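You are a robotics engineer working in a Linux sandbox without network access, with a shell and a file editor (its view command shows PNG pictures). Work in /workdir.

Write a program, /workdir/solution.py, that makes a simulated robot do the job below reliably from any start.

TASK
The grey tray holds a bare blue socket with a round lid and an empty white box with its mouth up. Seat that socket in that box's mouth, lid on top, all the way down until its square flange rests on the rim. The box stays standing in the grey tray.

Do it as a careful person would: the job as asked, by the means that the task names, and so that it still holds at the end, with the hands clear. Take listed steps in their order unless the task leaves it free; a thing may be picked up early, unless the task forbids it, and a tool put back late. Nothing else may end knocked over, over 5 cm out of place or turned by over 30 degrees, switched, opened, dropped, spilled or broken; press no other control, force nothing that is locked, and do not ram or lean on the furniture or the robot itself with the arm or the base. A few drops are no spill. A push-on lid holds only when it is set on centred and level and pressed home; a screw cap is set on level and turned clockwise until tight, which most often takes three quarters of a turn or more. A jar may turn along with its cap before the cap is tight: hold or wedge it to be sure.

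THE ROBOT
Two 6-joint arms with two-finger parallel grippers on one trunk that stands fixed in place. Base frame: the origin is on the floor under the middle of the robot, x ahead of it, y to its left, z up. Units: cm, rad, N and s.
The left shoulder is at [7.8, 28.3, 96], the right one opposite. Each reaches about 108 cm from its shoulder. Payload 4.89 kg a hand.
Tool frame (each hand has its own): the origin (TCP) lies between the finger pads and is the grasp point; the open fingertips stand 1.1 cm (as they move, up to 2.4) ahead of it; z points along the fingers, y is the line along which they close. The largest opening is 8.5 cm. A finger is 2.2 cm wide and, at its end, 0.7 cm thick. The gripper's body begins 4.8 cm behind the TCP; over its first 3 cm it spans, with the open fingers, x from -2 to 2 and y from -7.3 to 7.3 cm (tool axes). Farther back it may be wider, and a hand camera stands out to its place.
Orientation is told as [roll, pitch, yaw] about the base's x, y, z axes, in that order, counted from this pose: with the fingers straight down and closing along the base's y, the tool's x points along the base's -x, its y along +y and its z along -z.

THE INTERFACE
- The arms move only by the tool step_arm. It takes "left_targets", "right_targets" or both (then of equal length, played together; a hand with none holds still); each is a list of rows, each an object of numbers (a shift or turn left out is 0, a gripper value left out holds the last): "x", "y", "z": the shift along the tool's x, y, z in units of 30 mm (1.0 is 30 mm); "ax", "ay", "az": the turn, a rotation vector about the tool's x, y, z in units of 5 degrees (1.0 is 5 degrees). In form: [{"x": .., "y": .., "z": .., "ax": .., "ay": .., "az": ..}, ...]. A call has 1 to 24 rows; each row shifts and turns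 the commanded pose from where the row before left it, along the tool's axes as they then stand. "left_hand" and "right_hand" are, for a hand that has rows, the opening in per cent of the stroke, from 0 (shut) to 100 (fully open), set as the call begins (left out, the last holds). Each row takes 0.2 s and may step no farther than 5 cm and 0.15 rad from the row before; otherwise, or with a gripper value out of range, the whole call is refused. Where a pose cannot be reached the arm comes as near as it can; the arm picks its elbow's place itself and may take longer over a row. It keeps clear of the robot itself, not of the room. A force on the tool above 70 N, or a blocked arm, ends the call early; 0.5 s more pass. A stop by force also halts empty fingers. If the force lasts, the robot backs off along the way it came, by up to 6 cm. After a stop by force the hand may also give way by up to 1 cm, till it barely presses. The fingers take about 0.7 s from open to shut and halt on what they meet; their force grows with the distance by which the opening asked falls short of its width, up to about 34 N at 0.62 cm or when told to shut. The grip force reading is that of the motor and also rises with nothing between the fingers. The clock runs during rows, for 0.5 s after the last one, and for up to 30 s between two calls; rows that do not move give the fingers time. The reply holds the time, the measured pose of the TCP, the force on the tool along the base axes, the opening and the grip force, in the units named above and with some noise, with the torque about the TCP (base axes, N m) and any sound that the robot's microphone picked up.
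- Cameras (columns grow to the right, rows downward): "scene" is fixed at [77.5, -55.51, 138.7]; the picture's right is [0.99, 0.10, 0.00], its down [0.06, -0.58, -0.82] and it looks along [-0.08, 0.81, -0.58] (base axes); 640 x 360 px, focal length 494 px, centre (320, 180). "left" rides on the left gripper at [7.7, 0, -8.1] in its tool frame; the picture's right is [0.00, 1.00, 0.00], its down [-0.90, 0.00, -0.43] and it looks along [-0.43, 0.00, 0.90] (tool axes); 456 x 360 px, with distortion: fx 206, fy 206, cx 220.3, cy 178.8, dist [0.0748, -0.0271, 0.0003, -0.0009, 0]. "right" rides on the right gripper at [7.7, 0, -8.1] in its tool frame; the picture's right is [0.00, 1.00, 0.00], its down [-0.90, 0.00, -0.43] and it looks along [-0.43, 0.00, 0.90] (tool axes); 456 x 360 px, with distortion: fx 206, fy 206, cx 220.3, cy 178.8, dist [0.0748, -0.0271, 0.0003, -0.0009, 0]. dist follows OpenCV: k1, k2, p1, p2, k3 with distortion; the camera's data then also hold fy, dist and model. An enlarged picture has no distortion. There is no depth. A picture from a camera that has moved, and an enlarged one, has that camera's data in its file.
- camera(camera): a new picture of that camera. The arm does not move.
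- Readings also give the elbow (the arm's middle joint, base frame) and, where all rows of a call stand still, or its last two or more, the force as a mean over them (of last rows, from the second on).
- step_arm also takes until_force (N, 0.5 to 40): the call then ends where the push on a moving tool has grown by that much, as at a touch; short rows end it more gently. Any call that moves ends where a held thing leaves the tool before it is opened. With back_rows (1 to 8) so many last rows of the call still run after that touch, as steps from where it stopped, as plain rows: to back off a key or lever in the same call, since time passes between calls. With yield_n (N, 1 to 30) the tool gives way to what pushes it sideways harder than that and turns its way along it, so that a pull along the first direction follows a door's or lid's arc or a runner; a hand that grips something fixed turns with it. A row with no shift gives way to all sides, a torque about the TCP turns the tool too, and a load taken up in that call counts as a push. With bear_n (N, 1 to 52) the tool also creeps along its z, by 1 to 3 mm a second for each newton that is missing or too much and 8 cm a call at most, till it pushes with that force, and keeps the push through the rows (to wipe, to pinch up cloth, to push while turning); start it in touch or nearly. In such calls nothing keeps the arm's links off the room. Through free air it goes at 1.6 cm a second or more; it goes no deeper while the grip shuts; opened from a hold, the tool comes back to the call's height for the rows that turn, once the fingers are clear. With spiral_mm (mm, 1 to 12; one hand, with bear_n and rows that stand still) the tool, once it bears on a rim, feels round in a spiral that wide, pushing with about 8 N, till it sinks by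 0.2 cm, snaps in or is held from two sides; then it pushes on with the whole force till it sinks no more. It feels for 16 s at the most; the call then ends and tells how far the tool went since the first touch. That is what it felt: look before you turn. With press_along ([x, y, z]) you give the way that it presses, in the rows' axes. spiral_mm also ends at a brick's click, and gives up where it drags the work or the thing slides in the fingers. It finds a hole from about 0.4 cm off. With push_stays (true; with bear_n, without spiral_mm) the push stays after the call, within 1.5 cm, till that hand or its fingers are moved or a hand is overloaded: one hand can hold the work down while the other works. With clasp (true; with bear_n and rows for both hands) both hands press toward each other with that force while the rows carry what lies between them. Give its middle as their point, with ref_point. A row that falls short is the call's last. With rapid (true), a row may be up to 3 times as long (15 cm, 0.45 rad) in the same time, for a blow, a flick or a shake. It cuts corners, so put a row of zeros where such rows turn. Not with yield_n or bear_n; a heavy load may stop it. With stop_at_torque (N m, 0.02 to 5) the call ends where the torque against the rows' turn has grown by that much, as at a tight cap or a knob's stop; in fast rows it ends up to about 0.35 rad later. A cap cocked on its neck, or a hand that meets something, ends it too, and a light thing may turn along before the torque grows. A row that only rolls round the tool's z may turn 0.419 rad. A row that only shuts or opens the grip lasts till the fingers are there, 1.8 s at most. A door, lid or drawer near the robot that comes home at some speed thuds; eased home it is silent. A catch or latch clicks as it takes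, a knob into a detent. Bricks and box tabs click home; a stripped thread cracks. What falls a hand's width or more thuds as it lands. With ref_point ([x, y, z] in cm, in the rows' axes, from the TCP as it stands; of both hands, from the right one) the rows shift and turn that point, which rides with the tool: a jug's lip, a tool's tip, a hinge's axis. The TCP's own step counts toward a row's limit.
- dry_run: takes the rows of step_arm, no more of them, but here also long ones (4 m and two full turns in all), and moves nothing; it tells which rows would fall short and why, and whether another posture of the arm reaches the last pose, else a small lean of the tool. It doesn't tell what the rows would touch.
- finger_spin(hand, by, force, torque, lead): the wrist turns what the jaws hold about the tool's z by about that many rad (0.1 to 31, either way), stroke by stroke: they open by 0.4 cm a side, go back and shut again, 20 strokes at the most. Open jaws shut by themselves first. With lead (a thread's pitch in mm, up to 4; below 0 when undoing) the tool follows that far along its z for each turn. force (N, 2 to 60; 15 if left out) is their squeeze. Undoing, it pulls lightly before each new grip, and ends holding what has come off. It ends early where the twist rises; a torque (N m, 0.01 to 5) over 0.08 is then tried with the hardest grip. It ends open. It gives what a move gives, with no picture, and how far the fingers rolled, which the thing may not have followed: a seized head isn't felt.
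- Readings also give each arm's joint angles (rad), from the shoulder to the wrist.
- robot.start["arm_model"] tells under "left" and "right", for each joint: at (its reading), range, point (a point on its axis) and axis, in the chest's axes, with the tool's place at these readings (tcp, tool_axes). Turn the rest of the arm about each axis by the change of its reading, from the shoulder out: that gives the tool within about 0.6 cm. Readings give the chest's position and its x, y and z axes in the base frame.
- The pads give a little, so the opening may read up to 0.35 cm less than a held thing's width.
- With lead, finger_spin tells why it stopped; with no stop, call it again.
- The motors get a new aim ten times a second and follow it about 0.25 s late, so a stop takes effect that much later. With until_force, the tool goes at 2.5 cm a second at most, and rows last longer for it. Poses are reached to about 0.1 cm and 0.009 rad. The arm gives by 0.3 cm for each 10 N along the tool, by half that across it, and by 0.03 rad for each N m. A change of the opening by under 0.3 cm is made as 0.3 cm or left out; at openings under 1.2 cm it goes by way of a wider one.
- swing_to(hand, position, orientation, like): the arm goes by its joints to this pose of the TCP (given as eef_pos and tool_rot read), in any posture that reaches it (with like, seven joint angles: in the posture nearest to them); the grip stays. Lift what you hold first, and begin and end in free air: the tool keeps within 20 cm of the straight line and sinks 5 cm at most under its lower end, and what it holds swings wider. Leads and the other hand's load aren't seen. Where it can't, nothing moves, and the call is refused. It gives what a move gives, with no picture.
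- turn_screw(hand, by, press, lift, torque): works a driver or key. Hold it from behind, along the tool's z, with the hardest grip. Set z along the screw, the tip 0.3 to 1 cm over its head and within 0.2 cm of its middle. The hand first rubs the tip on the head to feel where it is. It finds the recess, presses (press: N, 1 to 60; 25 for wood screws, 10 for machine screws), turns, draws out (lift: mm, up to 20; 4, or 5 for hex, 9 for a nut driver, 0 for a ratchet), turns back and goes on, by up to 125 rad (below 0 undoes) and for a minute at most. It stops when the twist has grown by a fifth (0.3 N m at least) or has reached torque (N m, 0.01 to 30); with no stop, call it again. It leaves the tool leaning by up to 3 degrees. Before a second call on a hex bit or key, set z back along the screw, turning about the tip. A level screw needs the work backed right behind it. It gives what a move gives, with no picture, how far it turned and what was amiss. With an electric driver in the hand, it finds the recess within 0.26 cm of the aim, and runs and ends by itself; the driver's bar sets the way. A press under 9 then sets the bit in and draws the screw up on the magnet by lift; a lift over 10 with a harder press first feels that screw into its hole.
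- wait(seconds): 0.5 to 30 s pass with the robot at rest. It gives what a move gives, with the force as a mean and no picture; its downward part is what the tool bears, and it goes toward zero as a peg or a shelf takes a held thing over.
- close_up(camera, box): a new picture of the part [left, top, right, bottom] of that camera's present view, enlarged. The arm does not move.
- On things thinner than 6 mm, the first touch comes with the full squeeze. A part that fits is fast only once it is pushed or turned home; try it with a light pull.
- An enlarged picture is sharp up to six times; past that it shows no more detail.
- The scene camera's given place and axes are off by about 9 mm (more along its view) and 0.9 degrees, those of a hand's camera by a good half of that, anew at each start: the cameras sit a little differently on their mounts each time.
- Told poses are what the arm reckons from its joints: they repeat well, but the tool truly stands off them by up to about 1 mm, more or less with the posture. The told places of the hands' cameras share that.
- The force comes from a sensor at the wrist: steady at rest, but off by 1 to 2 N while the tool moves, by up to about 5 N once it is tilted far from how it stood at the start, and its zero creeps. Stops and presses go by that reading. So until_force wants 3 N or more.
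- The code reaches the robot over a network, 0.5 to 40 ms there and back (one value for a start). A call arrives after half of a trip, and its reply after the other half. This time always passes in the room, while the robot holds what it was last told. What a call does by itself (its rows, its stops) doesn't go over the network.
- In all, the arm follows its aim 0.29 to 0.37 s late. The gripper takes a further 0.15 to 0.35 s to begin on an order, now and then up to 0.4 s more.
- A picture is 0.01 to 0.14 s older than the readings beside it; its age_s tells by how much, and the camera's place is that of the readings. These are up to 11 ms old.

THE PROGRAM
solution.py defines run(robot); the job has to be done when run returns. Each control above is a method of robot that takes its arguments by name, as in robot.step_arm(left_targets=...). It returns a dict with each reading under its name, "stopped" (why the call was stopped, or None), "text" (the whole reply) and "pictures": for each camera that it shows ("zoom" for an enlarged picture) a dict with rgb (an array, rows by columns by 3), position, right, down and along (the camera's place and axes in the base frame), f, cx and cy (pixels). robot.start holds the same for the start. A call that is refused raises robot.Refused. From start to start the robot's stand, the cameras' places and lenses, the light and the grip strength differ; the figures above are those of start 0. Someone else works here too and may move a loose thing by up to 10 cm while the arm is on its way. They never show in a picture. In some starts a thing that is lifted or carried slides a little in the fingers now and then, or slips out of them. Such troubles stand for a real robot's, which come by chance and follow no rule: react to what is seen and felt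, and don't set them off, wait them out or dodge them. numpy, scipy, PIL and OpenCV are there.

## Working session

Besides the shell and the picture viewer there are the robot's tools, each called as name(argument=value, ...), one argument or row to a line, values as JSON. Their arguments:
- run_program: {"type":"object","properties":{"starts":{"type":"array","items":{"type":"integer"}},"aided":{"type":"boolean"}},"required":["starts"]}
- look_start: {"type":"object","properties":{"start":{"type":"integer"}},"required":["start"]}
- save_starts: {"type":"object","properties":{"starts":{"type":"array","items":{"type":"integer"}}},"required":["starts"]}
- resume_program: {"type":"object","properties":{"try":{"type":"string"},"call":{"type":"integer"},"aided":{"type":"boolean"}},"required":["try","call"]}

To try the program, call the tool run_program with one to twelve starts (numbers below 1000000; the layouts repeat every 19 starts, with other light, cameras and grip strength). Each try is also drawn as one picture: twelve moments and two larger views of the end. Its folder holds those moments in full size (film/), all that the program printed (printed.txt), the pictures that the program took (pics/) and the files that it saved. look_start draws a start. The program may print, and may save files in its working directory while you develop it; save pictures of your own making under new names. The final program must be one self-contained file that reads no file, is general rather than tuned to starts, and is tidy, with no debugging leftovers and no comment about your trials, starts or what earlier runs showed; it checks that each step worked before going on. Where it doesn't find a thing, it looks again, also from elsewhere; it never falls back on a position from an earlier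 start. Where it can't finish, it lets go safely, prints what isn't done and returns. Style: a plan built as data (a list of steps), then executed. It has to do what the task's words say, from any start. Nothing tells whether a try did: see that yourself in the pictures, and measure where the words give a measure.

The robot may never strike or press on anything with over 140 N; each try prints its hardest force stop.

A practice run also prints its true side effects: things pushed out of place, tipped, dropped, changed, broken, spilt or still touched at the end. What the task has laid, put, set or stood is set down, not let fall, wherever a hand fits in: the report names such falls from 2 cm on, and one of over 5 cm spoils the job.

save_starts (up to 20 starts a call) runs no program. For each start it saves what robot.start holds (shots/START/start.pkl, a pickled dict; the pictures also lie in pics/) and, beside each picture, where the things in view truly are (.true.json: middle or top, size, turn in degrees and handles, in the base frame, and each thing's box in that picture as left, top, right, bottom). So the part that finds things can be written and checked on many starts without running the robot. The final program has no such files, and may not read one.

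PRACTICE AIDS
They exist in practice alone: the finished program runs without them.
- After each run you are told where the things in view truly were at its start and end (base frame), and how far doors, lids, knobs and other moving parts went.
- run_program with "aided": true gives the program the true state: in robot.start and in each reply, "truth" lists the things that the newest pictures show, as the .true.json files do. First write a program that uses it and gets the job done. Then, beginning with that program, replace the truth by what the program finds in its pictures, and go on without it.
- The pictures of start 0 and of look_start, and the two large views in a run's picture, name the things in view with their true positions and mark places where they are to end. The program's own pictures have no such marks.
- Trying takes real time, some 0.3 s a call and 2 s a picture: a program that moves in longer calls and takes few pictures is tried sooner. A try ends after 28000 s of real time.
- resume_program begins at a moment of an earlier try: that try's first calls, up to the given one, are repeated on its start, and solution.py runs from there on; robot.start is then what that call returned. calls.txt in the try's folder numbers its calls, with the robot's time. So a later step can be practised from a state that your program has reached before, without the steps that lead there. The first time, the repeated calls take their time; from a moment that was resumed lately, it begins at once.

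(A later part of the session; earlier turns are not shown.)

View /workdir/work/final_closeups2.png

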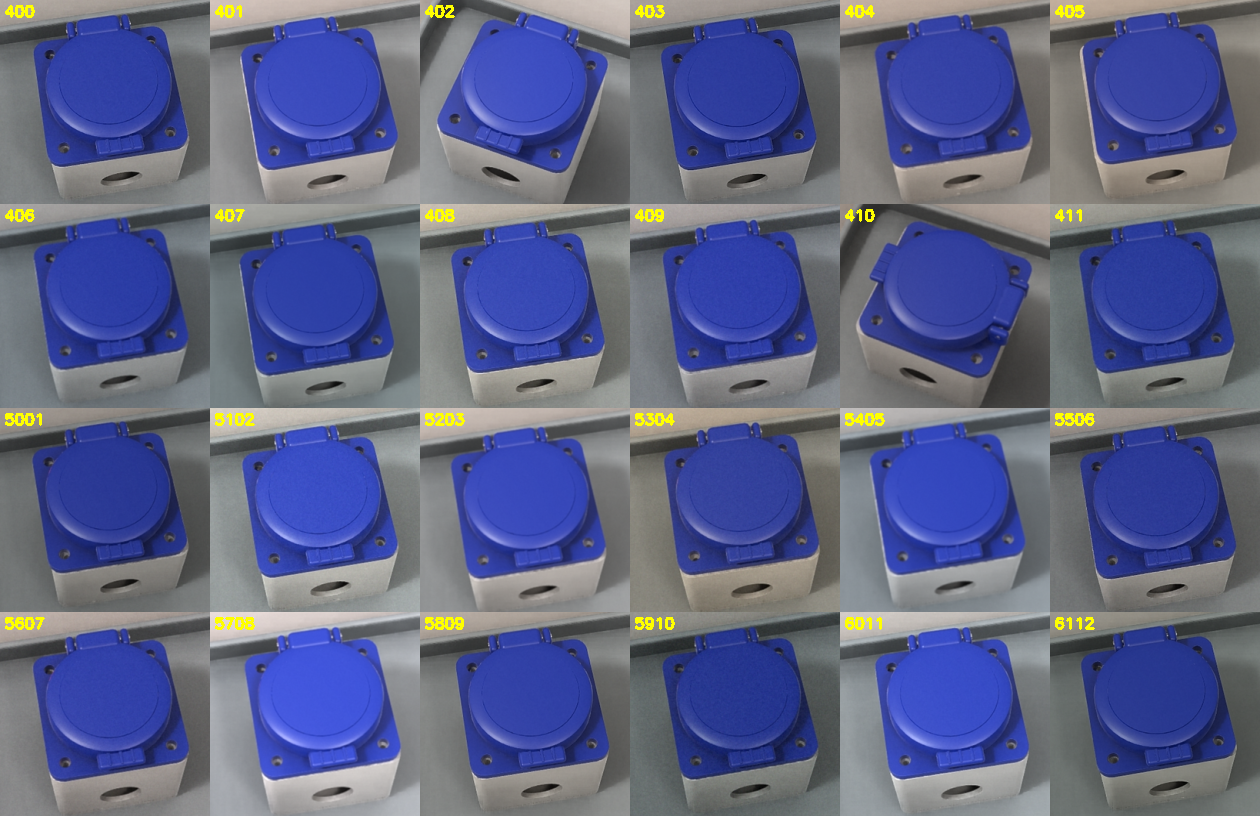

